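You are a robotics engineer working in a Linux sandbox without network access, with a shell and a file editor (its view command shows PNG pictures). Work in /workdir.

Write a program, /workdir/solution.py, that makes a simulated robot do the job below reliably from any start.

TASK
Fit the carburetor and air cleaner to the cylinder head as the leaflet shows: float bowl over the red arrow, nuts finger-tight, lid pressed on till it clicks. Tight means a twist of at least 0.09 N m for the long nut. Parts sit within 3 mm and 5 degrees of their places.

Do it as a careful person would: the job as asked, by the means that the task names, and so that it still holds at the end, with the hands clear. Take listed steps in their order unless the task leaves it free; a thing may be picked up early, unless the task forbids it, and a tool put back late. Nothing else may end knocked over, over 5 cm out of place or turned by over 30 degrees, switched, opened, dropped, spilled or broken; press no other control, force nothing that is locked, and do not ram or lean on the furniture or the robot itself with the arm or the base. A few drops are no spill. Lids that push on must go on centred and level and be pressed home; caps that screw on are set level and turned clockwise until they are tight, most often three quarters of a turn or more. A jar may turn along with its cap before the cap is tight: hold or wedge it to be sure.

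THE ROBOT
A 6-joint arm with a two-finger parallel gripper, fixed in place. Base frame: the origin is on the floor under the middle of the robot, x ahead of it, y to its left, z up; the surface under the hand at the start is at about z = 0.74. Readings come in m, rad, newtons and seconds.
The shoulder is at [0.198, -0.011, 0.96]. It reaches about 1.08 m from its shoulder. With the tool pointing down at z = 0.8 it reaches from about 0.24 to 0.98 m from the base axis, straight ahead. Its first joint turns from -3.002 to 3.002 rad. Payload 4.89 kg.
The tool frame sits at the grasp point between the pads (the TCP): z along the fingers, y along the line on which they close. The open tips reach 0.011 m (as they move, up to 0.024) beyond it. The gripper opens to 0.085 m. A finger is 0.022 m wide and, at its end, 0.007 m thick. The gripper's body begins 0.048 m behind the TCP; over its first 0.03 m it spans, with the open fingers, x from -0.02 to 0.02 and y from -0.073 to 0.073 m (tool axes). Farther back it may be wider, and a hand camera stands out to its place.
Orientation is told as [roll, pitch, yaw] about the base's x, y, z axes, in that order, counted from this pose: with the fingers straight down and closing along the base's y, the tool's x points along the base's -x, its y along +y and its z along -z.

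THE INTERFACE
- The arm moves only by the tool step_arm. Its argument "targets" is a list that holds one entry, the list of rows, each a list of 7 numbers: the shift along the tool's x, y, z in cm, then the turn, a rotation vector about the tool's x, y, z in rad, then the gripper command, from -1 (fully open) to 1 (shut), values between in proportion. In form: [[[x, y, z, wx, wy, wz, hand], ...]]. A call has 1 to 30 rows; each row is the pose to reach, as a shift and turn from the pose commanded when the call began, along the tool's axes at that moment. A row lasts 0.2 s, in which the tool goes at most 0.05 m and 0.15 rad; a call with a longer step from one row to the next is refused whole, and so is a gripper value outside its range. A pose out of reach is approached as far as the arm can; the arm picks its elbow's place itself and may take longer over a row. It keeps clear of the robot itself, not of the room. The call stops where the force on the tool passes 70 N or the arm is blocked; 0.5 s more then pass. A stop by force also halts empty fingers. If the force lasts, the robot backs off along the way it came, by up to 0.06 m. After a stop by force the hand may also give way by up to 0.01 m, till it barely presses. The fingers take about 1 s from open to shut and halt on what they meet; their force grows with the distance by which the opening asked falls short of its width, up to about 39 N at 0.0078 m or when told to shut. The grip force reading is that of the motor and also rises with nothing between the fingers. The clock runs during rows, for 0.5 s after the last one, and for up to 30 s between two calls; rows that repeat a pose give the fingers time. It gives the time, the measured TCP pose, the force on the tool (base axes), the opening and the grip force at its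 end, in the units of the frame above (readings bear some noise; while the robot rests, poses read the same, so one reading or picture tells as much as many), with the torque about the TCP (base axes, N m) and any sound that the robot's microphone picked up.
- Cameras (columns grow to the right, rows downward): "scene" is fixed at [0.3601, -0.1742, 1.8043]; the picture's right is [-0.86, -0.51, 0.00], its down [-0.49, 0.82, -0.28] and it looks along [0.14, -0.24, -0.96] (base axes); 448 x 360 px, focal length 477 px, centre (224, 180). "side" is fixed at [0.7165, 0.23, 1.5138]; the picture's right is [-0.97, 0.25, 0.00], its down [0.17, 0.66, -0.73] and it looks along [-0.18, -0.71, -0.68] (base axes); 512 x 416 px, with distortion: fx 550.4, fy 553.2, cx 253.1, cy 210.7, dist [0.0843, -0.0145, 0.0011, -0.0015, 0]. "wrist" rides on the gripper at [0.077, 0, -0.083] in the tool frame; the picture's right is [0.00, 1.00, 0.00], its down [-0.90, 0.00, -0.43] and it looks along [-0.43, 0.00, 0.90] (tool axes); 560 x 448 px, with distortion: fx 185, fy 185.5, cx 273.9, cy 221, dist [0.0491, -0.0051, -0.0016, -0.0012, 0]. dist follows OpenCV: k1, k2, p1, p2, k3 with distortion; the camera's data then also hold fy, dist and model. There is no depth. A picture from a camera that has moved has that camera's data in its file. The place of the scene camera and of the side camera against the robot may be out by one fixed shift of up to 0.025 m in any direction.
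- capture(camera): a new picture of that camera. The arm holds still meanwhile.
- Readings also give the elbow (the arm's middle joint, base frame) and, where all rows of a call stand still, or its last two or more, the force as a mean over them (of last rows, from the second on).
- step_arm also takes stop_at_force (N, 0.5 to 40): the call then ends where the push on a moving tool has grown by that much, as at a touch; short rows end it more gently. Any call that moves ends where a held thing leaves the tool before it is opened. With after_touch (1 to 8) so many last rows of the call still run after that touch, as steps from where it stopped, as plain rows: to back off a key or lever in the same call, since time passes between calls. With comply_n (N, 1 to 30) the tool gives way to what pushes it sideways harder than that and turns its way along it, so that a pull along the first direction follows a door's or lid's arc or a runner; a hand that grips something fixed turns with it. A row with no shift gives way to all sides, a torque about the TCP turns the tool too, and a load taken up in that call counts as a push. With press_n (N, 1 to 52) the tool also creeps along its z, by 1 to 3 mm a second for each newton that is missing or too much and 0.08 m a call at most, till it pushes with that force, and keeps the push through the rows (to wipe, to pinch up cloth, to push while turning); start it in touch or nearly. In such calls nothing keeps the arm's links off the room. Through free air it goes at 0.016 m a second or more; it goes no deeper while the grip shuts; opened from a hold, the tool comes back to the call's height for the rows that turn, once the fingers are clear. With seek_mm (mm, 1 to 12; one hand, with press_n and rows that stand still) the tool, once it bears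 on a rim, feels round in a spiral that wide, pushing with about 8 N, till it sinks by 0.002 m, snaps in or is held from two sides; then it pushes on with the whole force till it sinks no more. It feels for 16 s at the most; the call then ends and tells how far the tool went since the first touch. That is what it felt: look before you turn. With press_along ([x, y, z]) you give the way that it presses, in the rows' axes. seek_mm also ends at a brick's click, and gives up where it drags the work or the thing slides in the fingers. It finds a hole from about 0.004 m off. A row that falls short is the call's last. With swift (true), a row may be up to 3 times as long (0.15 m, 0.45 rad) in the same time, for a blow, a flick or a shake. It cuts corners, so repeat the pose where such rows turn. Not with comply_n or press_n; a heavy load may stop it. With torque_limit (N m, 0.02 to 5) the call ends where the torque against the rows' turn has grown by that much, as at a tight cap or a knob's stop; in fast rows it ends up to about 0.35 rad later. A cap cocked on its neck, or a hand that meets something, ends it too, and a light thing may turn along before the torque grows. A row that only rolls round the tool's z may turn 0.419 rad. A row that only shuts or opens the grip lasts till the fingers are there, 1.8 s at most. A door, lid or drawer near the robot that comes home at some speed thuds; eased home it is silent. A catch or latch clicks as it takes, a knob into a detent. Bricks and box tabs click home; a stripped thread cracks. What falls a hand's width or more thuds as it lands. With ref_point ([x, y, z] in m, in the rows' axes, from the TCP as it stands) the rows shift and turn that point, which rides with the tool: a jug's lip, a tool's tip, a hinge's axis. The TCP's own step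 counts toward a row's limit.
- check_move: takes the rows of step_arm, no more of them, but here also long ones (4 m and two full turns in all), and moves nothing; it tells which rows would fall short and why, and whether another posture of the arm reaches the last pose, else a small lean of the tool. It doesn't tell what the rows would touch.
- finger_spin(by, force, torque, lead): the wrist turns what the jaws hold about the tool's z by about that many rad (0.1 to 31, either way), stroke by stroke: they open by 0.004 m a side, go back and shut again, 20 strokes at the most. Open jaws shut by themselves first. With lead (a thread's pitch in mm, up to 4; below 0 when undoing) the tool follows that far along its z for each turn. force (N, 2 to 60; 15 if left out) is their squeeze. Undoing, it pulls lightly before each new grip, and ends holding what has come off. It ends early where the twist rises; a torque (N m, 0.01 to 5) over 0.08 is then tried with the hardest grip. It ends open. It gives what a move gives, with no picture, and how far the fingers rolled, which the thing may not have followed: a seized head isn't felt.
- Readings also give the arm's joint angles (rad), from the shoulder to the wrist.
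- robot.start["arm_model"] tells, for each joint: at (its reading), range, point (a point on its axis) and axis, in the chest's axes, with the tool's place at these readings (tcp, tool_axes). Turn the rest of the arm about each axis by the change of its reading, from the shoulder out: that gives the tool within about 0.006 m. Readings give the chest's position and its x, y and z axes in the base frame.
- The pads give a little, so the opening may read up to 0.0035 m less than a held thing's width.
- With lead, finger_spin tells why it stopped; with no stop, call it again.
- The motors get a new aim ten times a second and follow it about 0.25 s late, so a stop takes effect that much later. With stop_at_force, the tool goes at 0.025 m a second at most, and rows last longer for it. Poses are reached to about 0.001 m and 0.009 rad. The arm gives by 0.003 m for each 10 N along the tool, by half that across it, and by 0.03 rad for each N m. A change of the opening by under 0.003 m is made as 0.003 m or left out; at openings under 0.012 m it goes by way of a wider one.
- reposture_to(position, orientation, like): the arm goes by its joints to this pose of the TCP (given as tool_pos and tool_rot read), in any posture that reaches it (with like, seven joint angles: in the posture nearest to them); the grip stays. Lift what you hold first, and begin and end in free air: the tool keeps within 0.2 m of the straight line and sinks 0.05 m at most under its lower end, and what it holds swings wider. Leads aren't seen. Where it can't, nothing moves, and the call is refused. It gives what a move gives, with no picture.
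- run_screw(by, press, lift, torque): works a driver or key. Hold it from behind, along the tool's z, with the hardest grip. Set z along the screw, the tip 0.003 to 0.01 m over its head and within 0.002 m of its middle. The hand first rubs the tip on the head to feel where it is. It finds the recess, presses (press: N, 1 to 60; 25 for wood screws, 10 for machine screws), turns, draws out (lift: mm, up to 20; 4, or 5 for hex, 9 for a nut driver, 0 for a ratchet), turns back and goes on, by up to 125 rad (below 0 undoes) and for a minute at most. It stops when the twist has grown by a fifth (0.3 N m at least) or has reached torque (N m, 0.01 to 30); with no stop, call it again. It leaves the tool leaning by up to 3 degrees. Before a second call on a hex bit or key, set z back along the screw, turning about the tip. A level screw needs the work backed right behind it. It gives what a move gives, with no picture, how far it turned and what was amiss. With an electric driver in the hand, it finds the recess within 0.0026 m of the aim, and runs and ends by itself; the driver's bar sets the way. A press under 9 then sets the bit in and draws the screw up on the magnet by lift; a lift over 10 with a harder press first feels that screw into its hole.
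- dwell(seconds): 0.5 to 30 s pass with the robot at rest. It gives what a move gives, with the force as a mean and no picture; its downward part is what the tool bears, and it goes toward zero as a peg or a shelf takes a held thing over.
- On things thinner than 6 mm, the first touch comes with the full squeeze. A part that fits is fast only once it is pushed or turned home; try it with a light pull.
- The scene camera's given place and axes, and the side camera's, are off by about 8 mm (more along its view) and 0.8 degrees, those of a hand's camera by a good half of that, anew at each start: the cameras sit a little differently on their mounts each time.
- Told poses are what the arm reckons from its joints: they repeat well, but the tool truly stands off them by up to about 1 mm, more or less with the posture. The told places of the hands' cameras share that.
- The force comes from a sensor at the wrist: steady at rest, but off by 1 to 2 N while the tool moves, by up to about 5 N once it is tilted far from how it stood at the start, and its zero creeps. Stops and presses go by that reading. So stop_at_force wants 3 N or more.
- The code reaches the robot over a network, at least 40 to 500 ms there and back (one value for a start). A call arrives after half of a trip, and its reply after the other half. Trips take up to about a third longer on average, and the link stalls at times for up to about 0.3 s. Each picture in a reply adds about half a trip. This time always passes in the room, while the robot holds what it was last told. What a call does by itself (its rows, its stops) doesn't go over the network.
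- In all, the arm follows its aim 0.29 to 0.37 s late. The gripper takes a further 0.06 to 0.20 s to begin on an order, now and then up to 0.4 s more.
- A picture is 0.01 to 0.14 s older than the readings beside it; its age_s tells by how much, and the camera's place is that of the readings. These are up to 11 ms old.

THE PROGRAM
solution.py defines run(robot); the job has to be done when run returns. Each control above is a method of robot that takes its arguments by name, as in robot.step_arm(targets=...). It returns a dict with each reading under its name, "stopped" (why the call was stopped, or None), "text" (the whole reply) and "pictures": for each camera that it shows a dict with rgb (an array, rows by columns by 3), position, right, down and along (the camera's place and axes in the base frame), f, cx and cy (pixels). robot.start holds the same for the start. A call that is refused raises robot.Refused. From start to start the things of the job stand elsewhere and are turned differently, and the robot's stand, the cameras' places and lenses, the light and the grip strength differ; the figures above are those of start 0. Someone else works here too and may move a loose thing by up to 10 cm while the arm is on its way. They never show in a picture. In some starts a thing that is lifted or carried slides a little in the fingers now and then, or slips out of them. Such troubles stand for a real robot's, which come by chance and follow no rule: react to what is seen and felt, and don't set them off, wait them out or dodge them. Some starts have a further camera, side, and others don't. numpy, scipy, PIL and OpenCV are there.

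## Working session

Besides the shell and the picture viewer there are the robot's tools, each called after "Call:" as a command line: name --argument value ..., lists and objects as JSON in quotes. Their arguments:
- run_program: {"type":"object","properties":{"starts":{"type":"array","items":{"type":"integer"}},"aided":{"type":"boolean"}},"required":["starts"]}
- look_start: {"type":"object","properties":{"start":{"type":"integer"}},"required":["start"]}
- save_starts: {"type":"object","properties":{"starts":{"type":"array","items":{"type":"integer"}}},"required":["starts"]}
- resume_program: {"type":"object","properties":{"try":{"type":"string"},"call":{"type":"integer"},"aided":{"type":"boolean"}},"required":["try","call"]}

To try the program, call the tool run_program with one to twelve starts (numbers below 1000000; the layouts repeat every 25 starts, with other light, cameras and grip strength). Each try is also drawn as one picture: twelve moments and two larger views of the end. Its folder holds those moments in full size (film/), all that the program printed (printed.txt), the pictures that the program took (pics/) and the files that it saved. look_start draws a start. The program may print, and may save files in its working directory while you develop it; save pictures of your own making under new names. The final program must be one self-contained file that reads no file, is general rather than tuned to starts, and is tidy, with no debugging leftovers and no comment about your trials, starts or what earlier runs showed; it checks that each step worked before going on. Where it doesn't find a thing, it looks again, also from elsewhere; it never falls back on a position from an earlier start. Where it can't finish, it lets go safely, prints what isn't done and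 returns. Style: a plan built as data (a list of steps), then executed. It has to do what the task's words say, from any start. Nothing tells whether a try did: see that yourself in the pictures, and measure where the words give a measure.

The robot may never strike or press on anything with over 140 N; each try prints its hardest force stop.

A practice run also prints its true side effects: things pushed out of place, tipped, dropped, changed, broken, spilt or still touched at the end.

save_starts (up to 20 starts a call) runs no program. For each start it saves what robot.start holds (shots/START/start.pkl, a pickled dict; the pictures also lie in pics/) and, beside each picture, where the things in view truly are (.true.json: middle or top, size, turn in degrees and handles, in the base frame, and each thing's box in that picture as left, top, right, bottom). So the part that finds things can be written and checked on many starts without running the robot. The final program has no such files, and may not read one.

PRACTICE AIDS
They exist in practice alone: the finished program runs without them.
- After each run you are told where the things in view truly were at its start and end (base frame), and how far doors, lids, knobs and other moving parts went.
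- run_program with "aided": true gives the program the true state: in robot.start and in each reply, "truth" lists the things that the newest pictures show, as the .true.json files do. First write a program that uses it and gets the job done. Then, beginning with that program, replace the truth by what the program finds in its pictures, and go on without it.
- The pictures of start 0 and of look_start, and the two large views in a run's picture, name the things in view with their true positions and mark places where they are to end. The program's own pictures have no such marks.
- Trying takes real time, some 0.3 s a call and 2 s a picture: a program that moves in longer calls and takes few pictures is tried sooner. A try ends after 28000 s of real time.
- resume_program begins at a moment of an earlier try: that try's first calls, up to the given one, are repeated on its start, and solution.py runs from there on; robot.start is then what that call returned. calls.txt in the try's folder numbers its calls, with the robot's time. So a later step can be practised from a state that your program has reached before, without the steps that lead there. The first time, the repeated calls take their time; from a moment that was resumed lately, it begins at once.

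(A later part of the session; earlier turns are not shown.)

Call:
run_program --starts '[12,13]' --aided true

```text
start 12: the program ran to its end; ended at 976 s after 307 calls; force stops 0; side effects: none; picture: runs/038_start12/film.png
truly, at the start (base frame, m): port gasket middle [0.742, -0.188, 0.755], turned -116.0 degrees; insulator block middle [0.852, -0.099, 0.747], turned -125.0 degrees; carburetor gasket middle [0.8, -0.217, 0.755], turned -116.0 degrees; carburetor middle [0.93, -0.33, 0.766], turned -7.0 degrees; spacer plate middle [0.858, -0.246, 0.756], turned -116.0 degrees; air cleaner base middle [0.715, -0.404, 0.746], turned 1.0 degrees; pleated filter middle [0.251, -0.549, 0.754], turned -5.0 degrees; foam pad middle [0.399, -0.545, 0.744], turned 135.0 degrees; long nut middle [0.355, -0.639, 0.747], turned 58.0 degrees; long nut middle [0.377, -0.702, 0.747], turned -148.0 degrees; air cleaner lid middle [0.501, -0.426, 0.761], turned 75.0 degrees
truly, at the end (base frame, m): port gasket middle [0.745, -0.185, 0.755], turned -108.0 degrees; insulator block middle [0.615, -0.494, 0.747], turned -67.0 degrees; carburetor gasket middle [0.806, -0.207, 0.755], turned -110.0 degrees; carburetor middle [0.539, -0.571, 0.766], turned -174.0 degrees; spacer plate middle [0.947, -0.272, 0.742], turned 113.0 degrees; air cleaner base middle [0.71, -0.409, 0.746], turned 7.0 degrees; pleated filter middle [0.251, -0.549, 0.754], turned -5.0 degrees; foam pad middle [0.399, -0.545, 0.744], turned 135.0 degrees; long nut middle [0.355, -0.639, 0.747], turned 58.0 degrees; long nut middle [0.377, -0.702, 0.747], turned -148.0 degrees; air cleaner lid middle [0.501, -0.426, 0.761], turned 75.0 degrees; length of timber middle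 [0.322, -0.937, 0.759], turned -48.0 degrees; masking tape middle [0.58, -0.863, 0.752], turned -135.0 degrees
insulator block OK 2 249s tilt 0 vs 0
carburetor OK 2 543s tilt 0 vs 0
air cleaner base OK 1 88s tilt 0 vs 0
air cleaner base trouble there is no free place to set it down
CRASH AttributeError("'NoneType' object has no attribute 'p'")

start 13: the program ran to its end; ended at 834 s after 275 calls; force stops 0; side effects: none; picture: runs/038_start13/film.png
truly, at the start (base frame, m): port gasket middle [0.773, -0.223, 0.755], turned -136.0 degrees; insulator block middle [0.713, -0.376, 0.747], turned 110.0 degrees; carburetor gasket middle [0.818, -0.27, 0.755], turned -136.0 degrees; carburetor middle [0.744, -0.04, 0.766], turned 18.0 degrees; spacer plate middle [0.864, -0.316, 0.756], turned -136.0 degrees; air cleaner base middle [0.523, -0.469, 0.746], turned 88.0 degrees; pleated filter middle [0.638, -0.546, 0.754], turned -103.0 degrees; foam pad middle [0.394, -0.296, 0.744], turned -142.0 degrees; long nut middle [0.431, -0.541, 0.747], turned -161.0 degrees; long nut middle [0.335, -0.426, 0.747], turned 75.0 degrees; air cleaner lid middle [0.501, -0.629, 0.761], turned 125.0 degrees
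truly, at the end (base frame, m): port gasket middle [0.773, -0.223, 0.755], turned -136.0 degrees; insulator block middle [0.513, -0.219, 0.747], turned 141.0 degrees; carburetor gasket middle [0.818, -0.27, 0.755], turned -136.0 degrees; carburetor middle [0.423, -0.007, 0.769], turned 160.0 degrees; spacer plate middle [0.864, -0.316, 0.756], turned -136.0 degrees; air cleaner base middle [0.581, -0.119, 0.746], turned 99.0 degrees; pleated filter middle [0.637, -0.548, 0.754], turned -103.0 degrees; foam pad middle [0.394, -0.296, 0.744], turned -142.0 degrees; long nut middle [0.431, -0.541, 0.747], turned -161.0 degrees; long nut middle [0.335, -0.426, 0.747], turned 75.0 degrees; air cleaner lid middle [0.501, -0.629, 0.761], turned 125.0 degrees; carburetor leaflet middle [0.837, -0.581, 0.873], turned -137.0 degrees; masking tape middle [0.58, -0.863, 0.752], turned -135.0 degrees; gasket stand middle [0.818, -0.269, 0.747], turned -136.0 degrees
insulator block OK 2 251s tilt 0 vs 0
carburetor FAILED 0 278s
air cleaner base OK 2 213s tilt 0 vs 0
CRASH AttributeError("'NoneType' object has no attribute 'p'")
```

```bash
cd /workdir && ls && wc -l src/* dev/dbg.py dev/e15.py && cat dev/log.sh && cat dev/build.sh && cat dev/e15.py
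```

```text
__pycache__
dev
pics
runs
shots
solution.py
src
src_v1
src_v2
start0
v
  129 src/a_head.py
  149 src/b_view.py
  324 src/c_model.py
  225 src/d_find.py
  144 src/e_arm.py
  136 src/f_plan.py
  625 src/g_job.py
  107 dev/dbg.py
   45 dev/e15.py
 1884 total
#!/bin/bash
# short digest of a run: dev/log.sh 024_start0
for d in "$@"; do echo "== $d"; grep -v "creep free\|there (\|reply:   [0-9]\|   grip\|^.*spot .* [123]  (.*\] 0\.[5-9]" /workdir/runs/$d/dbg.txt | awk '
/   hold/ { if (match($0,/hold \(([-0-9.]+) ([-0-9.]+)\) ([-0-9.]+) share ([0-9.]+)/,m)) { if (m[1]*m[1]+m[2]*m[2]<0.5 && m[3]*m[3]<0.0004 && m[4]>0.55) next } }
/  SEATED|let go|choose \(True, 0\.[0-9]*, [0-9.]*, .lean., 0\.[0-5]|rose to the torque/ { next }
{ print }' | cut -c1-165; done
#!/bin/bash
cd /workdir; if [ "$1" = final ]; then cat src/[a-z]_*.py > solution.py; else cat src/[a-z]_*.py dev/dbg.py "$@" > solution.py; fi; python3 -m py_compile solution.py && wc -l solution.py

# ---- experiment: drop each part on its way to the head, and get it back
_fo=Hand.follow
def _follow(h,poses,**o):
    if _S.get('drop') is None or not h.carrying: return _fo(h,poses,**o)
    run=np.cumsum(np.linalg.norm(np.diff([h.aim.p]+[p.p for p in poses],axis=0),axis=1))
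    if run[-1]<_S['drop']: _S['drop']-=run[-1]; return _fo(h,poses,**o)
    k=int(np.argmax(run>=_S['drop'])); _S['drop']=None; poses=(poses+poses[-1:]*3)[:k+3]
    steps=[h.aim.inverse()@p for p in poses]
    h.order('step_arm',targets=[[[*map(float,100*s.p),*map(float,turn_of(s.R)),float(max(-1,1-2*(h.asked+(.02 if i>=k else 0))/FULL_OPENING))] for i,s in enumerate(steps)]])
    raise Trouble('DROPPED')
Hand.follow=_follow
def _get(j,step):
    losses=0
    for n in range(TRIES):
        try:
            j.take(step)
            if j.hold.grasp.fits: return n+1
            j.set_down(step)
        except Trouble as t:
            j.recover(step,t); losses+=isinstance(t,Lost)
            if losses>0: break
    return 0
def _exp(j):
    j.survey(); h=j.hand; rng=np.random.default_rng(int(abs(j.head.p[0]*1e5))); j.on_stack=lambda s:False
    for step in [PLAN[i] for i in ORDER]:
        nm=step.model.name; dbg('=====',nm)
        try:
            if not _get(j,step): print(nm,'NOT TAKEN'); continue
            goal=j.tool_at(step,j.best_goal(step,j.hold.pose,j.hold.grasp.opening)[1],j.clear_height(step))
            _S['drop']=rng.uniform(.25,1.0)*np.linalg.norm(goal.p-h.pose.p)
            try: j.travel(goal); _S['drop']=1e-9; h.rise(.002)
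            except Trouble as t: j.recover(step,t)
            t0=_t.time(); n=_get(j,step); t=_true(nm,h.pose.p)
            txt=f"{nm} {'OK' if n else 'FAILED'} {n} {_t.time()-t0:.0f}s"+(f" tilt {t['tilt']} vs {np.degrees((h.pose@j.hold.pose).tilt):.0f}" if n and t else '')
            print(txt); dbg('RESULT',txt)
            if n: j.set_down(step)
        except Trouble as t: print(nm,'trouble',t); j.recover(step,t)
Job.run=_exp
_rc2=Job.recover
def _quiet(j,s,t):
    import io,contextlib
    with contextlib.redirect_stdout(io.StringIO()): _rc2(j,s,t)
Job.recover=_quiet
ORDER=(1,3,5,8,10,9,6,4,0)
```

```bash
cd /workdir && cat src/g_job.py
```

```text
# ---------------------------------------------------------------- the plan

@dataclass(eq=False)
class Step:
    model: Model
    seat: float                 # mm over the bench: where its underside comes to rest when set on
    entry: float                # mm: where its underside meets the studs or the lip that guide it
    x: float = 0.0              # mm along the studs
    on_base: bool = False       # guided by the air cleaner base, not by the studs
    finish: str = ""            # what is done once it is set on


PLAN = [
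    Step(PORT_GASKET, PORT_Z, STUD_TIP_Z),
    Step(INSULATOR, 65.5, STUD_TIP_Z),
    Step(CARB_GASKET, 79.5, STUD_TIP_Z),
    Step(CARBURETOR, 81, STUD_TIP_Z),
    Step(SPACER, 133, STUD_TIP_Z),
    Step(BASE, 137, STUD_TIP_Z),
    Step(NUT, 147, STUD_TIP_Z, x=-STUD_X, finish="tighten"),
    Step(NUT, 147, STUD_TIP_Z, x=STUD_X, finish="tighten"),
    Step(FILTER, 141, 149, on_base=True),
    Step(FOAM, 169, 174, on_base=True),
    Step(LID, 142.5, 149, on_base=True, finish="press"),
]
BASE_STEP = PLAN[5]
FLOOR_Z = 141                   # mm: the floor of the base, on which the nuts and the lid end
HOVER = 0.045
LIKE = 0.3                      # a likeness above this shows a thing that is expected there
NUT_TORQUE = 0.16
TRIES = 10
NUT_STANDS = [(0.09, -1.5, 0.4), (0.09, 1.5, 0.4), (0.09, 0, 0.4)]        # views: distance, swing, slant
FALLEN_STANDS = [(0.14, -1.3, 0.4), (0.14, 1.3, 0.4), (0.14, 0, 0)]
FEELING = 0.9 * MM * np.array([(x, y, 0) for x, y in ((0, 0), (0, 0), (1, 0), (-1, 0), (0, 1), (0, -1), (1, 1), (-1, -1),
                                                      (1, -1), (-1, 1), (2, 0), (-2, 0), (0, 2), (0, -2))])
SLIDES = [Pose.flat(MM * np.array([x, 0, z]), 0) for x, z in product((0, -3, 3, -6, 6, -9, 9), (0, 3, 6, 9))]
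SWINGS = [Pose(slide.p, turn(swing)) for slide in SLIDES[::2]
          for swing in np.outer((-0.15, 0.15, -0.3, 0.3), Y).tolist() + [Z * -0.1, Z * 0.1]]
MISFITS = [Pose(MM * np.array([x, y, z]), turn([roll, pitch, 0])) for x, y, z, roll, pitch in
           [(x, y, 0, 0, 0) for x, y in product((0, -5, 5, -10, 10), (0, -5, 5))]
           + [(0, 0, 4, roll, pitch) for roll, pitch in ((0.16, 0), (-0.16, 0), (0, 0.07), (0, -0.07))]
           + [(0, 0, z, 0, 0) for z in (4, 8, 12, 16)]]
NUT_MISFITS = [NUT_LYING @ Pose.flat(UP * z * MM, yaw) @ end @ NUT_LYING.inverse()
               for z, yaw, end in product((0, 3, 6), (0, -0.35, 0.35), (ORIGIN, NUT_ON_HEAD))]


@dataclass
class Hold:
    """A part in the fingers."""
    step: Step
    grasp: Grasp
    pads: Pose                  # in the tool frame: where the pads met the part; it goes along if the part slides
    part: Pose                  # in the frame `pads`
    outline: Edges              # in the frame `pads`: what the hand camera saw of the part when it was gripped

    @property
    def pose(self):
        return self.pads @ self.part


# ---------------------------------------------------------------- the job

class Job:
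    def __init__(self, robot):
        self.hand = Hand(robot)
        scene = robot.start["pictures"]["scene"]
        along = np.array(scene["along"])
        self.middle = scene["position"] + along * (BENCH_Z - scene["position"][2]) / along[2]
        self.z = BENCH_Z
        self.bench = None       # its colour
        self.head = None
        self.base = None        # the air cleaner base's pose under the nuts
        self.fixed = []         # blocks of what stays in place
        self.leaflet = []       # those of them that are the leaflet
        self.places = {}        # step: where its part was last seen
        self.stands = {}        # step: where its part was taken from the gasket stand
        self.fallen = set()     # steps whose parts may not lie right side up
        self.done = []
        self.hold = None
        self.tried = []         # tool poses at which the fingers did not get their part
        self.overview = []
        self.area = None        # the outline of the bench's part that the job's things stood on

    # ---- moving

    def blocks(self, without=None):
        return self.fixed + [piece.at(pose) for step, pose in self.places.items() if step is not without
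                             for piece in step.model.bulk]

    def room(self, tool, opening, blocks, rise=HOVER, approach=UP):
        """The least clearance on the way down to this pose; none if it is out of reach."""
        if not (reachable(tool) and reachable(tool.shifted(approach * rise))):
            return 0.0
        least = np.inf
        for shift in np.outer((0, 0.025, 0.05, 0.075, 0.1), approach):
            if least > 0:
                least = min(least, clearance(tool.shifted(shift), opening, blocks, self.z + 0.006))
        return least

    def travel(self, goal, opening=None):
        hand = self.hand
        step = self.hold and self.hold.step
        blocks, points = self.blocks(step), self.hold.pose(step.model.points) if step else None
        widest = max(hand.opening, opening or 0)
        stops = route(hand.pose, goal, lambda tool: clearance(tool, widest, blocks, self.z, points))
        for stop in stops:
            if not hand.pose.near(stop, 0.002, 0.02):
                hand.move(stop, 0.03 if step else 0.045)
            hand.asked = opening or hand.asked

    def among_parts(self, point, margin=0.0):
        """Whether the point is over that part of the bench where nothing but the job's things stood."""
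        return cv2.pointPolygonTest(self.area, tuple(map(float, point[:2])), True) > -margin

    def view(self, point, distance, swing=0.0, slant=0.0):
        blocks = self.blocks()
        for tool in viewpoints(point, distance, swing, slant):
            if (reachable(tool, 0.805) and clearance(tool, FULL_OPENING, blocks, self.z) > 0.012
                    and lowest(finger_balls(FULL_OPENING), tool) > self.z + (0.016 if self.among_parts(tool.p) else 0.055)):
                with suppress(NoWay):
                    self.travel(tool, FULL_OPENING)
                    return self.hand.look()
        raise Trouble("there is no place to look from")

    # ---- looking

    def sweep(self, radius, z, offsets, swing=0.0):
        """Pictures from a row of places across the bench."""
        ahead, views = bearing(self.middle), []
        for offset in offsets:
            tool = Pose(heading(ahead) * radius + heading(ahead + np.pi / 2) * offset + UP * z, tool_axes(ahead + swing))
            if reachable(tool, 0.805) and clearance(tool, FULL_OPENING, self.blocks(), self.z) > 0.012:
                with suppress(NoWay):
                    self.travel(tool, FULL_OPENING)
                    views.append(self.hand.look())
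        return views

    def whole_bench(self):
        return Sheet(self.middle + heading(bearing(self.middle)) * 0.04, 0.42, 0.7, 0.002, bearing(self.middle))

    def survey(self):
        """Calibrates the hand camera, and finds the head, the leaflet and the parts."""
        hand, ahead = self.hand, bearing(self.middle)
        radius = np.clip(np.hypot(*self.middle[:2]), 0.6, 0.72)
        views = self.sweep(radius, 1.04, (-0.36, -0.18, 0, 0.18, 0.36))
        focus = heading(ahead) * (radius - 0.1) + UP * BENCH_Z
        for swing, lean, height in ((1.45, 0, 0.3), (0, -0.5, 0.34), (-1.45, 0, 0.3), (0, 0.3, 0.3)):
            axes = tool_axes(ahead + swing, lean)
            sight = axes @ [-np.sin(0.3), 0, np.cos(0.3)]
            place = focus + sight * height / sight[2] - axes @ CAMERA_IN_TOOL
            self.travel(Pose(at_height(place, max(place[2], 0.97)), axes))
            views.append(hand.look())
        hand.fix, self.z = calibrate(views[1:4] + views[5:], focus + heading(ahead) * 0.1)
        for view in views:
            view.correct(hand.fix)
        self.overview, self.bench = views, bench_colour(views[:5], self.middle, self.z)
        sheet, level = self.whole_bench(), ORIGIN.shifted(UP * self.z)
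        head = spot(HEAD, [level], views, sheet, self.bench, LYING)
        if head.like < LIKE / 2:
            others = self.sweep(radius - 0.15, 1.04, (0.4, 0.13, -0.13, -0.4), 0.8)
            head = spot(HEAD, [level], others, sheet, self.bench, LYING)
        if head.like < LIKE / 2:
            raise Trouble("the cylinder head was not found")
        self.head, self.fixed = head.pose, [piece.at(head.pose) for piece in HEAD.bulk]
        for score, pose in search(LEAFLET, level, views, sheet, self.bench, ())[:2]:
            if score > 0.4 and pose.R[:, 1] @ heading(ahead) > 0:
                self.leaflet += [piece.at(pose) for piece in LEAFLET.bulk]
        self.fixed += self.leaflet
        for step in sorted(PLAN, key=lambda step: step.model is NUT):
            for guess in self.locate(step, views)[:1]:
                self.places[step] = guess
        self.fixed += [STAND.at(pose) for step, pose in self.places.items() if step.model.rest]
        self.area = cv2.convexHull(np.float32([pose.p[:2] for pose in (self.head, *self.places.values())]))
        close = [self.view(self.head(UP * STUD_TIP_Z * MM), 0.14, swing) for swing in (-1.4, 1.4, 0)]
        head = sighting(HEAD, self.head, close, self.bench, LYING)
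        if head.like < LIKE:
            raise Trouble("the cylinder head could not be measured")
        self.head = head.pose

    def sight(self, step, views, sheet, heights=(), props=(0.4,), slanted=()):
        """The best sighting of the step's part on the sheet: on the bench, its stand, or things of these heights."""
        model = step.model
        if step in self.fallen:
            lies = [lie.shifted(UP * self.z) for lie in model.lies(props)]
            lies += [lie.shifted(UP * z) for lie in model.lies(props[1::2]) for z in heights if abs(lie.R[2, 2]) > 0.87]
            slack, avoid = LOOSE, self.leaflet
        else:
            lies, slack, avoid = [ORIGIN.shifted(UP * self.z)], LYING, self.fixed[:len(HEAD.bulk)]
        lies += [ORIGIN.shifted(UP * (self.z + model.rest))] * bool(model.rest)
        return spot(model, lies, views, sheet, self.bench, slack, self.blocks(step) if model is NUT else avoid, slanted)

    def locate(self, step, views):
        """Where on the bench the step's part may be, as well as pictures from afar can tell, the likeliest first."""
        if step.model is NUT:
            taken = self.blocks(step)
            return [Pose.flat(at_height(speck, self.z), 0)
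                    for speck in bright_specks(views, self.whole_bench(), self.z + 0.009)
                    if np.hypot(*(speck - SHOULDER)[:2]) < 1.05 and np.linalg.norm(speck - self.head.p) < 0.68
                    and all(piece.distance(speck) > 0.008 for piece in taken)][:4]
        seen = self.sight(step, views, self.whole_bench())
        return [seen.pose] if seen.like > LIKE / 2 else []

    def look_at(self, step):
        """Looks closely at a part that should lie right side up where it was seen, and notes its pose."""
        model, middle = step.model, at_height(self.places[step](step.model.centre), self.z)
        stands = NUT_STANDS if model is NUT else [(0.15, 1.3)] * (not model.symmetric) + [(0.15, 0)]
        seen = self.sight(step, [self.view(middle, *stand) for stand in stands], Sheet(middle, 0.09, 0.09, 0.001))
        if seen.like > model.like:
            self.places[step] = seen.pose
        return seen.like > model.like

    def supports(self, step, point, radius):
        """The heights of what the step's part may have come to lie on, within this radius of a point."""
        tops = [piece.points()[:, 2].max() for piece in self.blocks(step)
                if piece.half[:2].min() > 0.012 and piece.distance(at_height(point, piece.pose.p[2])) < radius]
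        if np.hypot(*(point - self.head.p)[:2]) < 0.04:         # it may hang on the studs
            tops += [self.seat(step, z).p[2] for z in np.arange(STUD_TIP_Z, step.seat, -13)]
        return {round(z / 0.003) * 0.003 for z in tops if z < self.z + 0.2}

    def look_round(self, step):
        """Looks for the step's part round where it was noted, however it may lie, and notes its pose."""
        model, small = step.model, step.model is NUT
        middle, pitch = self.places[step](model.centre), 0.001 if small else 0.002
        over_head = np.hypot(*(middle - self.head.p)[:2]) < 0.04
        point = at_height(middle, self.seat(step).p[2] if over_head else self.z)
        wide = [self.view(point, 0.17 if small else 0.23, swing) for swing in (-1.3, 1.3, 0)]
        seen = self.sight(step, wide, Sheet(middle, 0.17, 0.17, pitch), self.supports(step, middle, 0.1))
        if seen.like < 0.6 * model.like:
            return False
        self.places[step], middle = seen.pose, seen.pose(model.centre)
        close = [self.view(middle, *stand) for stand in (NUT_STANDS if small else FALLEN_STANDS)]
        views, slanted = (close, []) if small else (wide + close[2:], close[:2])
        heights = self.supports(step, middle, 0.02)
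        seen = self.sight(step, views, Sheet(middle, 0.08, 0.08, pitch), heights, (0.22, 0.45, 0.7), slanted)
        if seen.like < model.like:
            return False
        pose = seen.pose
        if (abs(pose.R[2, 0]) < 0.25) if small else (pose.tilt < 0.08):
            z = min({self.z, self.z + model.rest, *heights}, key=lambda z: abs(z - pose(model.corners)[:, 2].min()))
            level = Pose.flat(at_height(pose(model.centre), z), pose.yaw) @ model.resting(np.eye(3))
            pose = fit(model.edges, level, views, LYING if z == self.z else RAISED)[0]
        self.places[step] = pose
        return True

    def find(self, step):
        """Looks where the part was last seen, then round about, then all over the bench."""
        if step in self.places:
            with suppress(Trouble):
                if step not in self.fallen and self.look_at(step):
                    return
            self.fallen.add(step)
            with suppress(Trouble):
                if self.look_round(step):
                    return
        self.fallen.add(step)
        for radius, z, swing in ((0.72, 0.98, 0.0), (0.5, 0.98, 0.0), (0.62, 1.04, 1.2)):
            for self.places[step] in self.locate(step, self.sweep(radius, z, np.arange(-0.54, 0.55, 0.18), swing)):
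                with suppress(Trouble):
                    if self.look_round(step):
                        return
        raise Lost("it was not found")

    def measure_hold(self):
        """Looks whether the part has slid in the fingers, and gives its pose in the tool frame."""
        hold, hand = self.hold, self.hand
        views = [hand.look()]
        before = hand.pose @ hold.pads
        pads, share = fit(hold.outline, before, views, SLIDING, before.R)
        if share < 0.6:
            pads, share = best_fit(hold.outline, before, SLIDES, views, SLIDING, 0.2, before.R)
        if share < 0.45:
            swung = best_fit(hold.outline, before, SWINGS, views, SWINGING, 0.0, before.R)
            pads, share = swung if swung[1] > share + 0.15 else (pads, share)
< truncated lines 274-327 >
...)
                if goal or not must_fit:
                    cost = (grasp.cost + (goal[0] if goal else 2.0) + strain(tool) + 150 * max(0, 0.005 - room)
                            + sum(tool.near(other, 0.003, 0.05) for other in self.tried))
                    best = min(best, (cost, replace(grasp, fits=bool(goal), cost=cost)), key=lambda entry: entry[0])
        return best[1]

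    def grasp_for(self, step):
        model, pose, floor = step.model, self.places[step], self.z + 0.0006
        for far in (False, True) if pose.tilt < 0.08 else ():
            grasp = self.choose(step, pose, grasps(model, floor - pose.p[2], far))
            if grasp:
                return grasp
        grasp = self.choose(step, pose, rescues(model, pose, floor + 0.0006))
        if grasp is None:
            raise Lost("it cannot be reached")
        return grasp

    def bare_places(self, step, near):
        """Points of the bench with room for the step's part, the nearest first."""
        blocks, points = self.blocks(step), Sheet(self.middle, 0.5, 0.5, 0.03)
        points = points.point(points.cells, self.z).reshape(-1, 3)
        size = np.linalg.norm(step.model.points[:, :2], axis=1).max() + 0.02
        for point in points[np.argsort(np.linalg.norm(points - near, axis=1))]:
            if (0.4 < np.hypot(*(point - SHOULDER)[:2]) < 0.84 and self.among_parts(point, 0.03)
                    and all(piece.distance(point) > size for piece in blocks)):
                disc = Sheet(point, size, size, 0.008)
                colours = colours_at(disc.point(disc.cells, self.z).reshape(-1, 3), self.overview, self.bench)
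                if len(colours) and np.mean(np.any(np.abs(colours) > (0.55, 0.16, 0.16), 1)) < 0.03:
                    yield point

    def free_place(self, step, held):
        """A pose in which the held part can be set down, and from which it can be taken well."""
        model, here, blocks = step.model, self.hand.pose @ held, self.blocks(step)
        if step in self.stands and self.room(self.stands[step] @ held.inverse(), self.hold.grasp.opening, blocks) > 0:
            return self.stands[step]
        points, options = list(self.bare_places(step, here.p)), grasps(model, 0.0006, False)
        turns = sorted(np.arange(-6, 6) * np.pi / 6, key=abs)
        for stance, point, turned in product(list(stances(model, held, self.hold.grasp.width))[:3], points, turns):
            level = Pose.flat(point, here.yaw + turned)
            if self.room(level @ stance @ held.inverse(), self.hold.grasp.opening, blocks) > 0.004:
                grasp = self.choose(step, level, options, must_fit=True)
                if grasp and grasp.cost < (0.95 if model is NUT else 0.15):
                    return level @ stance
        raise Trouble("there is no free place to set it down")

    # ---- handling

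    def still_there(self, step, distance, angle):
        """Looks at the part from where the hand is, and tells whether it lies as it was noted."""
        before = self.places[step]
        seen = sighting(step.model, before, [self.hand.look()], self.bench, LYING)
        if seen.like > LIKE:
            self.places[step] = seen.pose
        return seen.like > LIKE / 2 and seen.pose.near(before, distance, angle)

    def take(self, step):
        hand, model = self.hand, step.model
        if not self.on_stack(step):
            self.find(step)
        grasp = self.grasp_for(step)
        approach = self.places[step].R @ grasp.approach
        self.travel((self.places[step] @ grasp.tool).shifted(approach * HOVER), grasp.opening)
        if not self.still_there(step, 0.006, 0.15):
            raise Trouble("it is no longer where it was seen")
        tool = self.places[step] @ grasp.tool
        self.tried.append(tool)
        touched = hand.move(tool.shifted(approach * 0.006), 0.004, touch=5) or hand.creep(tool)
        if (touched and not hand.pose.near(tool, 0.0025, 0.05)) or not self.still_there(step, 0.003, 0.1):
            hand.move(tool.shifted(approach * HOVER), 0.012)
            raise Trouble("it is no longer where it was seen")
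        hand.grip(grasp.width - model.squeeze)
        if not hand.gripping:
            hand.grip(grasp.opening)
            raise Trouble("the fingers missed it")
        self.tried.clear()
        if model.rest and grasp.fits:
            self.stands.setdefault(step, self.places[step])
        view, pads = hand.look(), Pose.flat(UP * (tip_reach(hand.opening) - 0.004), 0)
        held = grasp.tool.inverse().shifted(hand.pose.inverse()(self.places[step](grasp.tool.p)) * [1, 0, 1])
        edges = model.edges.narrowed(hand.opening / grasp.width) if model.soft else model.edges
        outline = traced(edges, hand.pose @ held, view, hand.pose @ pads)
        self.hold, hand.carrying = Hold(step, grasp, pads, pads.inverse() @ held, outline), True
        self.lift()
        if grasp.fits:
            self.measure_hold()

    def lift(self):
        """Raises the held part; from the head, till it is clear of the studs."""
        step = self.hold.step
        points = (self.head.inverse() @ self.hand.pose @ self.hold.pose)(step.model.points)
        on_head = np.hypot(*points[:, :2].T).min() < 0.035
        self.hand.rise(max(HOVER, on_head * (MM * self.clear_height(step) - points[:, 2].min())))

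    def let_go(self):
        hand, hold = self.hand, self.hold
        self.places[hold.step] = hand.pose @ hold.pose
        self.hold, hand.carrying = None, False
        hand.grip(hold.grasp.width + 0.011)

    def set_down(self, step):
        """Puts the held part on a free place of the bench, as upright as the hand can."""
        hand, hold = self.hand, self.hold
        place = self.free_place(step, hold.pose)
        tool = place @ hold.pose.inverse()
        self.travel(tool.shifted(UP * HOVER))
        if not hand.move(tool.shifted(UP * 0.005), 0.003, touch=4):
            hand.creep(tool.shifted(-UP * 0.001), touch=3)
        self.let_go()
        if place.tilt > 0.01:
            self.fallen.add(step)
            self.places[step] = Pose.flat(at_height(place(step.model.centre), self.z), place.yaw)
            hand.move(hand.aim.shifted(0.01 * UP - 0.025 * tool.R[:, 2]), 0.008)
        hand.rise(HOVER)

    def set_on(self, step):
        """Brings the held part over its place, feels it onto its guides, lowers it and lets go."""
        hand = self.hand
        choice = self.best_goal(step, self.hold.pose, self.hold.grasp.opening)
        if choice is None:
            raise Trouble("it sits badly in the fingers")
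        goal, clear = choice[1], self.clear_height(step)
        self.travel(self.tool_at(step, goal, clear))
        goal = self.feel_past(step, goal, step.entry, clear, FEELING)
        if step.seat < SHOULDER_Z - 6:
            goal = self.feel_past(step, goal, SHOULDER_Z, SHOULDER_Z + 4, 0.7 * FEELING)
        self.lower(step, goal)
        self.let_go()
        hand.rise(max(0.03, self.head.p[2] + MM * (clear + 30) - hand.pose.p[2]))

    def tool_at(self, step, goal, z):
        """The tool's pose that has the held part over its goal, with the underside at height z (mm)."""
        return goal.shifted(UP * MM * (z - step.seat)) @ self.hold.pose.inverse()

    def feel_past(self, step, goal, z, retreat, offsets):
        """Feels the held part down past an edge at height z (mm).  Gives the goal, as far aside as that took."""
        hand = self.hand
        for attempt, aside in enumerate(offsets @ self.head.R.T):
            shifted = goal.shifted(aside)
            if attempt:
                hand.move(Pose(at_height(hand.aim.p, self.tool_at(step, goal, retreat).p[2]), hand.aim.R), 0.005)
            if attempt or z == step.entry:
                if self.room_to_set(step, goal, self.measure_hold(), self.hold.grasp.opening, self.blocks(step)) < -0.002:
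                    raise Trouble("it sits badly in the fingers")
            above = self.tool_at(step, shifted, min(z + 7, retreat))
            hand.move(above.shifted(UP * max(0, hand.aim.p[2] - above.p[2])), touch=8)
            touched = hand.move(above, 0.002, touch=4) or hand.creep(self.tool_at(step, shifted, z - 5))
            if not touched or hand.pose.p[2] < self.tool_at(step, goal, z - 3.5).p[2]:
                return shifted
        raise Trouble("it does not go on")

    def lower(self, step, goal):
        """Slides the held part down its guides, and eases it sideways where it catches."""
        hand = self.hand
        for aside in 0.7 * FEELING @ self.head.R.T:
            end = self.release_pose(step, goal.shifted(aside), self.hold.pose)
            height = hand.aim.p[2] - end.p[2]
            hand.move(end.shifted(UP * height), 0.002, touch=8)
            if height < 0.006 or not hand.move(end.shifted(UP * 0.004), 0.002, touch=5):
                hand.creep(end)
            held = self.measure_hold() if step.on_base else self.hold.pose      # a long part tips on the lip unfelt
            if hand.pose.p[2] < self.release_pose(step, goal, held).p[2] + 0.002:
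                return
            hand.rise(0.003)

    def on_stack(self, step):
        """Whether the step's part was last seen, or let go, over its place."""
        if step not in self.places:
            return False
        offset = self.places[step](step.model.centre) - self.seat(step).p
        return np.hypot(*offset[:2]) < 0.03 and offset[2] > -0.02

    def seated(self, step, z):
        """Looks whether the part is in its place with its underside at height z (mm), and notes its pose."""
        model, released = step.model, self.places[step]
        expected = min(self.goals(step), key=lambda goal: goal.gap_to(released)[1]).shifted(UP * MM * (z - step.seat))
        self.places[step] = expected
        edges = model.edges.above(12) if model is FILTER else model.edges       # the lip of the base hides the filter's foot
        offsets, upright = (NUT_MISFITS, NUT_LYING) if model is NUT else (MISFITS, ORIGIN)
        offsets = offsets + [expected.inverse() @ released] + list(() if model is NUT else model.alikes)
        top, found = at_height(expected.p, expected(model.points)[:, 2].max()), None
        for swings in ((-0.9, 0.9), (1.5, 0, -1.5)):
            views = [self.view(top, 0.15, swing, 0.4) for swing in swings]
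            pose, share = best_fit(edges, expected, offsets, views, STACKED, 0.06)
            if share * np.sqrt(colour_match(model, pose, views, self.bench)) < LIKE:
                continue
            self.places[step] = found = pose
            error = (expected @ upright).inverse() @ pose @ upright
            straight = error.tilt < 0.15 if model is NUT else error.tilt < 0.05 and abs(error.yaw) < 0.07
            if straight and np.hypot(*error.p[:2]) < 0.002 and abs(error.p[2]) < 0.0022:
                if model is NUT:
                    self.base = fit(BASE.edges, self.base or self.seat(BASE_STEP), views, LEVEL)[0]
                return True
        self.places[step] = found or Pose.flat(at_height(expected.p, self.z), 0)
        self.fallen.add(step)
        return False

    def tighten(self, step):
        hand = self.hand
        nut = self.places[step] @ NUT_LYING
        ahead = bearing(nut.p - SHOULDER)
        tool = Pose(self.seat(step)(UP * (0.008 + tip_reach(0.012))), tool_axes(ahead + wrap(nut.yaw - ahead, np.pi / 3)))
        self.travel(tool.shifted(UP * 0.025), 0.024)
        hand.move(tool.shifted(UP * 0.008), 0.004, touch=5)
        hand.creep(tool)
        for _ in range(6):
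            hand.order("finger_spin", by=31, torque=NUT_TORQUE, lead=1.0)
            hand.asked = hand.opening
            if "twist" in hand.reply["text"]:
                break
        else:
            raise Trouble("it does not get tight")
        hand.grip(0.024)
        hand.rise(0.035)

    def press(self, step):
        hand = self.hand
        top = self.places[step](UP * step.model.points[:, 2].max())
        tool = Pose(top + UP * tip_reach(0.03), tool_axes(self.head.yaw + np.pi / 2))
        self.travel(tool.shifted(UP * 0.02), 0.03)
        hand.move(tool.shifted(-UP * 0.008), 0.001, touch=4)
        for force in (20, 35, 50, 52):
            hand.follow([hand.aim] * 10, press_n=force)
            if "heard" in hand.reply["text"]:
                break
        else:
            hand.rise(0.04)
            raise Trouble("it does not click")
        hand.rise(0.04)

    def recover(self, step, trouble):
        """Gets the hand empty and clear after a trouble."""
        print(f"{step.model.name}: {trouble}")
        hand = self.hand
        for _ in range(3):
            with suppress(Trouble):
                if self.hold:
                    self.fallen.add(step)
                    hand.grip(hand.asked)
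                if self.hold and hand.gripping:
                    self.lift()
                    self.set_down(step)
        with suppress(Trouble):
            if self.hold and hand.gripping:
                hand.move(Pose(at_height(hand.aim.p, self.z), hand.aim.R), 0.002, touch=4)
        if self.hold:
            self.let_go()
            if not self.on_stack(step):
                self.places[step] = Pose.flat(at_height(self.places[step](step.model.centre), self.z), 0)
        with suppress(Trouble):
            hand.rise(0.03)

    def finish(self, step):
        """Tightens or presses a part that is set on.  Tells whether it then is home."""
        for _ in range(3):
            try:
                getattr(self, step.finish)(step)
                if self.seated(step, FLOOR_Z):
                    return True
            except Trouble as trouble:
                self.recover(step, trouble)
            if not self.on_stack(step):
                return False
        raise Lost("it does not go home")

    def carry_out(self, step):
        """Works on a step till its part is seen in its place.

        A part that cannot be set on as it is held is first brought to a better place.
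        """
        losses = 0
        for _ in range(TRIES):
            try:
                if not (self.on_stack(step) and self.seated(step, step.seat)):
                    self.take(step)
                    (self.set_on if self.hold.grasp.fits else self.set_down)(step)
                elif not step.finish or self.finish(step):
                    return
            except Trouble as trouble:
                self.recover(step, trouble)
                losses += isinstance(trouble, Lost)
            if losses > 1:
                break
        raise Trouble(f"the {step.model.name} could not be fitted")

    def run(self):
        self.survey()
        for step in PLAN:
            self.carry_out(step)
            self.done.append(step)
            print(f"{step.model.name}: fitted")


def run(robot):
    job = Job(robot)
    try:
        job.run()
    except Trouble as trouble:
        print(f"Stopped: {trouble}.  Not done: {', '.join(step.model.name for step in PLAN if step not in job.done)}.")
```

```bash
cd /workdir && sed -n 270,330p src/g_job.py; cat src/f_plan.py
```

```text
            pads, share = best_fit(hold.outline, before, SLIDES, views, SLIDING, 0.2, before.R)
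        if share < 0.45:
            swung = best_fit(hold.outline, before, SWINGS, views, SWINGING, 0.0, before.R)
            pads, share = swung if swung[1] > share + 0.15 else (pads, share)
        if share < 0.3 or not hand.gripping:
            raise Trouble("it is not seen in the fingers")
        hold.pads = hand.pose.inverse() @ pads
        return hold.pose

    # ---- choosing

    def seat(self, step, z=None):
        frame = Pose.flat(at_height(self.base.p, self.head.p[2]), self.base.yaw) if step.on_base else self.head
        return frame @ Pose.flat(MM * np.array([step.x, 0, z or step.seat]), 0)

    def goals(self, step):
        """The poses in which the part is in its place."""
        if step.model is NUT:
            return [self.seat(step) @ Pose.flat((0, 0, 0), yaw) @ NUT_LYING.inverse() for yaw in np.arange(24) * np.pi / 12]
        return [self.seat(step), self.seat(step) @ HALF_TURN][:1 + step.model.symmetric]

    def release_pose(self, step, goal, held):
        """As low as the hand can bring the part, before its fingers meet the stack or its palm the studs."""
        tool = goal @ held.inverse()
        stack = self.head.p[2] + MM * (FLOOR_Z if step.finish else step.seat)
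        return tool.shifted(UP * max(0, stack + 0.0007 - lowest(finger_balls(self.hand.opening), tool),
                                     self.head.p[2] + MM * (STUD_TIP_Z - 30) - tool.p[2]))

    def room_to_set(self, step, goal, held, opening, blocks):
        tool = self.release_pose(step, goal, held)
        rise = (goal @ held.inverse()).p[2] + MM * (self.clear_height(step) - step.seat) - tool.p[2]
        return self.room(tool.shifted(UP * 0.002), opening, blocks, rise)

    def best_goal(self, step, held, opening):
        """The cost and the pose of the best way to set on a part that is held like this, or None."""
        blocks, found = self.blocks(step), []
        for goal in self.goals(step):
            tool = self.release_pose(step, goal, held)
            if (lean_of(tool) < (1.3 if step.model is NUT else 0.56)
                    and self.room_to_set(step, goal, held, opening, blocks) > 0.001):
                found.append((0.4 * lean_of(tool) ** 2 + strain(tool), goal))
        return min(found, key=lambda entry: entry[0], default=None)

    def clear_height(self, step):
        """In mm: the height at which the part's underside passes over all that is on the head."""
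        tops = [self.places[other](other.model.points)[:, 2].max() for other in self.done]
        return max([STUD_TIP_Z] + [(top - self.head.p[2]) / MM for top in tops]) + 12

    def choose(self, step, pose, options, must_fit=False):
        """The best of these grasps on the part at this pose: one that can set it on, else one that can move it."""
        blocks, best = self.blocks(step), (np.inf, None)
        for grasp in options:
            if grasp.cost > best[0]:
                break
            tool = pose @ grasp.tool
            room = self.room(tool, grasp.opening, blocks, HOVER, pose.R @ grasp.approach) if grasp.fits or not must_fit else 0
            if room > (0.012 if must_fit else 0.001):
                goal = grasp.fits and self.best_goal(step, grasp.tool.inverse(), grasp.opening)
                if goal or not must_fit:
                    cost = (grasp.cost + (goal[0] if goal else 2.0) + strain(tool) + 150 * max(0, 0.005 - room)
                            + sum(tool.near(other, 0.003, 0.05) for other in self.tried))
# ---------------------------------------------------------------- room to move

def finger_balls(opening):
    """Balls (x, y, z, radius) that fill the fingers, in the tool frame."""
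    gap, tip = opening / 2 / MM, tip_reach(opening) / MM
    return MM * np.array([(x, side * (gap + radius), tip - back, radius) for side in (-1, 1)
                          for back, radius in ((3.5, 3.7), (11, 4.2), (20, 5), (31, 7))
                          for x in (radius - 11, 0, 11 - radius)])


def body_balls(opening):
    gap, tip = opening / 2 / MM, tip_reach(opening) / MM
    knuckles = [(x, side * y, z, radius) for side in (-1, 1) for x in (-7, 7)
                for y, z, radius in ((gap + 11, tip - 46, 12), (gap / 2 + 30, -42, 13), (58, -62, 14), (20, -62, 14))]
    trunk = [(0, 0, z, 40) for z in (-92, -130, -170, -205)]
    return MM * np.array(knuckles + trunk + [(82, 0, -94, 21), (55, 0, -110, 20), (-46, 0, -66, 18), (-46, 0, -88, 18)])


def lowest(balls, tool):
    return (tool(balls[:, :3])[:, 2] - balls[:, 3]).min()


def clearance(tool, opening, blocks, floor, held=None):
    """The least distance of arm, hand and held points from the blocks; of all but the fingers from the floor."""
    arm, body, fingers = arm_balls(tool), body_balls(opening), finger_balls(opening)
    carried = np.zeros((0, 3)) if held is None else tool(held)
    centres = np.vstack([arm[:, :3], tool(body[:, :3]), tool(fingers[:, :3]), carried])
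    radii = np.concatenate([arm[:, 3], body[:, 3], fingers[:, 3], np.zeros(len(carried))])
    over_floor = (centres[:, 2] - radii - floor)[:len(arm) + len(body)].min()
    return min([over_floor] + [(piece.distance(centres) - radii).min() for piece in blocks])


def route(start, goal, room):
    """Waypoints up, across and down: the shortest such way that reach and `room(pose)` allow."""
    def raised(pose, z, pull):
        return Pose(at_height(pose.p, max(z, pose.p[2])) - heading(bearing(pose.p - SHOULDER)) * pull, pose.R)

    def stops(z, pull_out, pull_in):
        return [start, raised(start, z, pull_out), raised(goal, z, pull_in), goal]

    def spare(a, b):
        """The least room on a leg, beyond a margin that shrinks toward the ends of the route."""
        return min(room(pose) - min(0.025, 0.2 * pose.gap_to(start)[0], 0.2 * pose.gap_to(goal)[0])
                   if reachable(pose) or pose.near(start, 0.01, 0.1) else -1.0 for pose in way(a, b, 0.02))

    way_out = cache(lambda z, pull: spare(start, raised(start, z, pull)))
    way_in = cache(lambda z, pull: spare(raised(goal, z, pull), goal))
    heights, pulls = [0.0] * start.near(goal, 0.05, 0.5) + [0.86, 0.89, 0.92, 0.97, 1.02, 1.08], (0, 0.04, 0.1, 0.2)
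    options = sorted(product(heights, pulls, pulls),
                     key=lambda option: np.linalg.norm(np.diff([stop.p for stop in stops(*option)], axis=0), axis=1).sum())
    best, best_room = None, -0.008
    for z, pull_out, pull_in in options:
        if best_room <= 0 and min(way_out(z, pull_out), way_in(z, pull_in)) > best_room:
            _, out, back, _ = stops(z, pull_out, pull_in)
            least = min(way_out(z, pull_out), way_in(z, pull_in), spare(out, back))
            if least > best_room:
                best, best_room = [out, back, goal], least
    if best is None:
        raise NoWay("there is no clear way for the arm")
    return best


@dataclass
class Grasp:
    tool: Pose                  # in the part's frame
    width: float
    fits: bool
    cost: float
    opening: float
    approach: np.ndarray        # in the part's frame: the side from which the hand comes


def grasps(model, floor, far):
    """All ways to hold a part that keep the fingers above `floor`, the plainest first.

    The hand may lean about the line on which it closes; for a far part, that line may slope as well.
    """
    leans, slopes = (np.arange(-60, 61, 2.5), np.arange(-25, 26, 2.5)) if far else (np.arange(-60, 61, 7.5), [0])
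    found = []
    for pinch, side, lean, slope in product(model.pinches, (-1, 1), np.radians(leans), np.radians(slopes)):
        yaw = np.radians(pinch.across) + side * np.pi / 2
        axes = turn(heading(yaw) * slope) @ tool_axes(yaw, lean)
        width = MM * pinch.width / np.cos(slope)
        touch = MM * np.array(pinch.touch) - UP * width / 2 * abs(np.sin(slope))
        cover = min(MM * pinch.touch[2] - max(MM * pinch.floor, floor), 0.006 if slope else 1)
        sine, cosine = abs(np.sin(lean)), np.cos(lean)
        inward = min(0.011, cover / (2 * sine + 1e-9))
        on_pad = [np.sign(lean) * (0.011 - inward), 0, tip_reach(width) - (cover - inward * sine) / cosine]
        if slope and touch[2] - cover - (width / 2 + 0.012) * abs(np.sin(slope)) < floor:
            continue
        cost = pinch.cost + lean ** 2 + 0.1 * (lean > 0) + 3 * abs(slope) + 0.5 * bool(slope)
        found += [Grasp(Pose(touch - axes @ on_pad, axes), width, pinch.fits and not slope, cost + extra, width + gap, UP)
                  for gap, extra in ((0.014, 0), (0.008, 0.05), (0.005, 0.3))]
    return sorted(found, key=lambda grasp: grasp.cost)


def stances(model, held, width):
    """Ways to stand a held part on the bench that leave room for the hand, the most upright first."""
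    lean = lean_of(held.inverse())
    for tilt in np.arange(max(0, lean - 1.3), lean + 0.01, 0.12):
        stance = model.resting(turn(unit(np.cross(UP, held.R[2])) * tilt))
        stance = stance.shifted(UP * max(0, 0.0005 - lowest(finger_balls(width + 0.011), stance @ held.inverse())))
        if lowest(body_balls(width + 0.011), stance @ held.inverse()) > 0.012:
            yield stance


def rescues(model, pose, floor):
    """All ways to pick up a part however it lies, first those by which it can be set down most upright."""
    found = []
    for (axis, width, middle), side, lean in product(model.handles, (-1, 1), np.radians(np.arange(-64, 65, 8))):
        across, width = side * pose.R @ axis, MM * width
        yaw, slope = bearing(across) - np.pi / 2, np.arcsin(np.clip(across[2], -1, 1))
        roll = turn(heading(yaw) * slope)
        axes = pose.R.T @ roll @ tool_axes(yaw, lean)
        for (depth, aside), gap in product(product((0.012, 0.008, 0.005, 0.002), (0, -0.007, 0.007)), (0.016, 0.008)):
            tool = Pose(MM * np.array(middle) - axes @ [aside, 0, tip_reach(width) - depth], axes)
            fingers, body = finger_balls(width + 0.004), body_balls(width + gap)
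            if (lowest(finger_balls(width + gap), pose @ tool) > floor and lowest(body, pose @ tool) > floor + 0.006
                    and all((solid.distance(tool(balls[:, :3])) > balls[:, 3] - 0.001).all()
                            for solid in model.edges.solids for balls in (fingers, body))):
                tilt = next((stance.tilt for stance in stances(model, tool.inverse(), width)), np.pi)
                cost = (1.5 * tilt + 0.3 * lean ** 2 + 0.8 * abs(slope) + 30 * (0.012 - depth) + 20 * (0.016 - gap)
                        + 10 * abs(aside) + 4 * np.linalg.norm(MM * np.array(middle) - model.centre))
                found.append(Grasp(tool, width, False, cost, width + gap, roll[:, 2] @ pose.R))
    return sorted(found, key=lambda grasp: grasp.cost)


def viewpoints(point, distance, swing, slant):
    """Tool poses from which the hand camera has the point in clear view, the nearest to the wish first."""
    sight = turn(Y * -np.interp(distance, [0.09, 0.13], [0, 0.25])) @ Z
    leans = sorted((0, 0.2, 0.4, 0.6), key=lambda lean: abs(lean - slant))
    for farther, lean, share in product((0, 0.05, 0.1, 0.18), leans, (1, 0.7, 0.4, 0)):
        axes = tool_axes(bearing(point - SHOULDER) + share * swing, lean)
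        yield Pose(point - axes @ (CAMERA_IN_TOOL + (distance + farther) * sight), axes)
```

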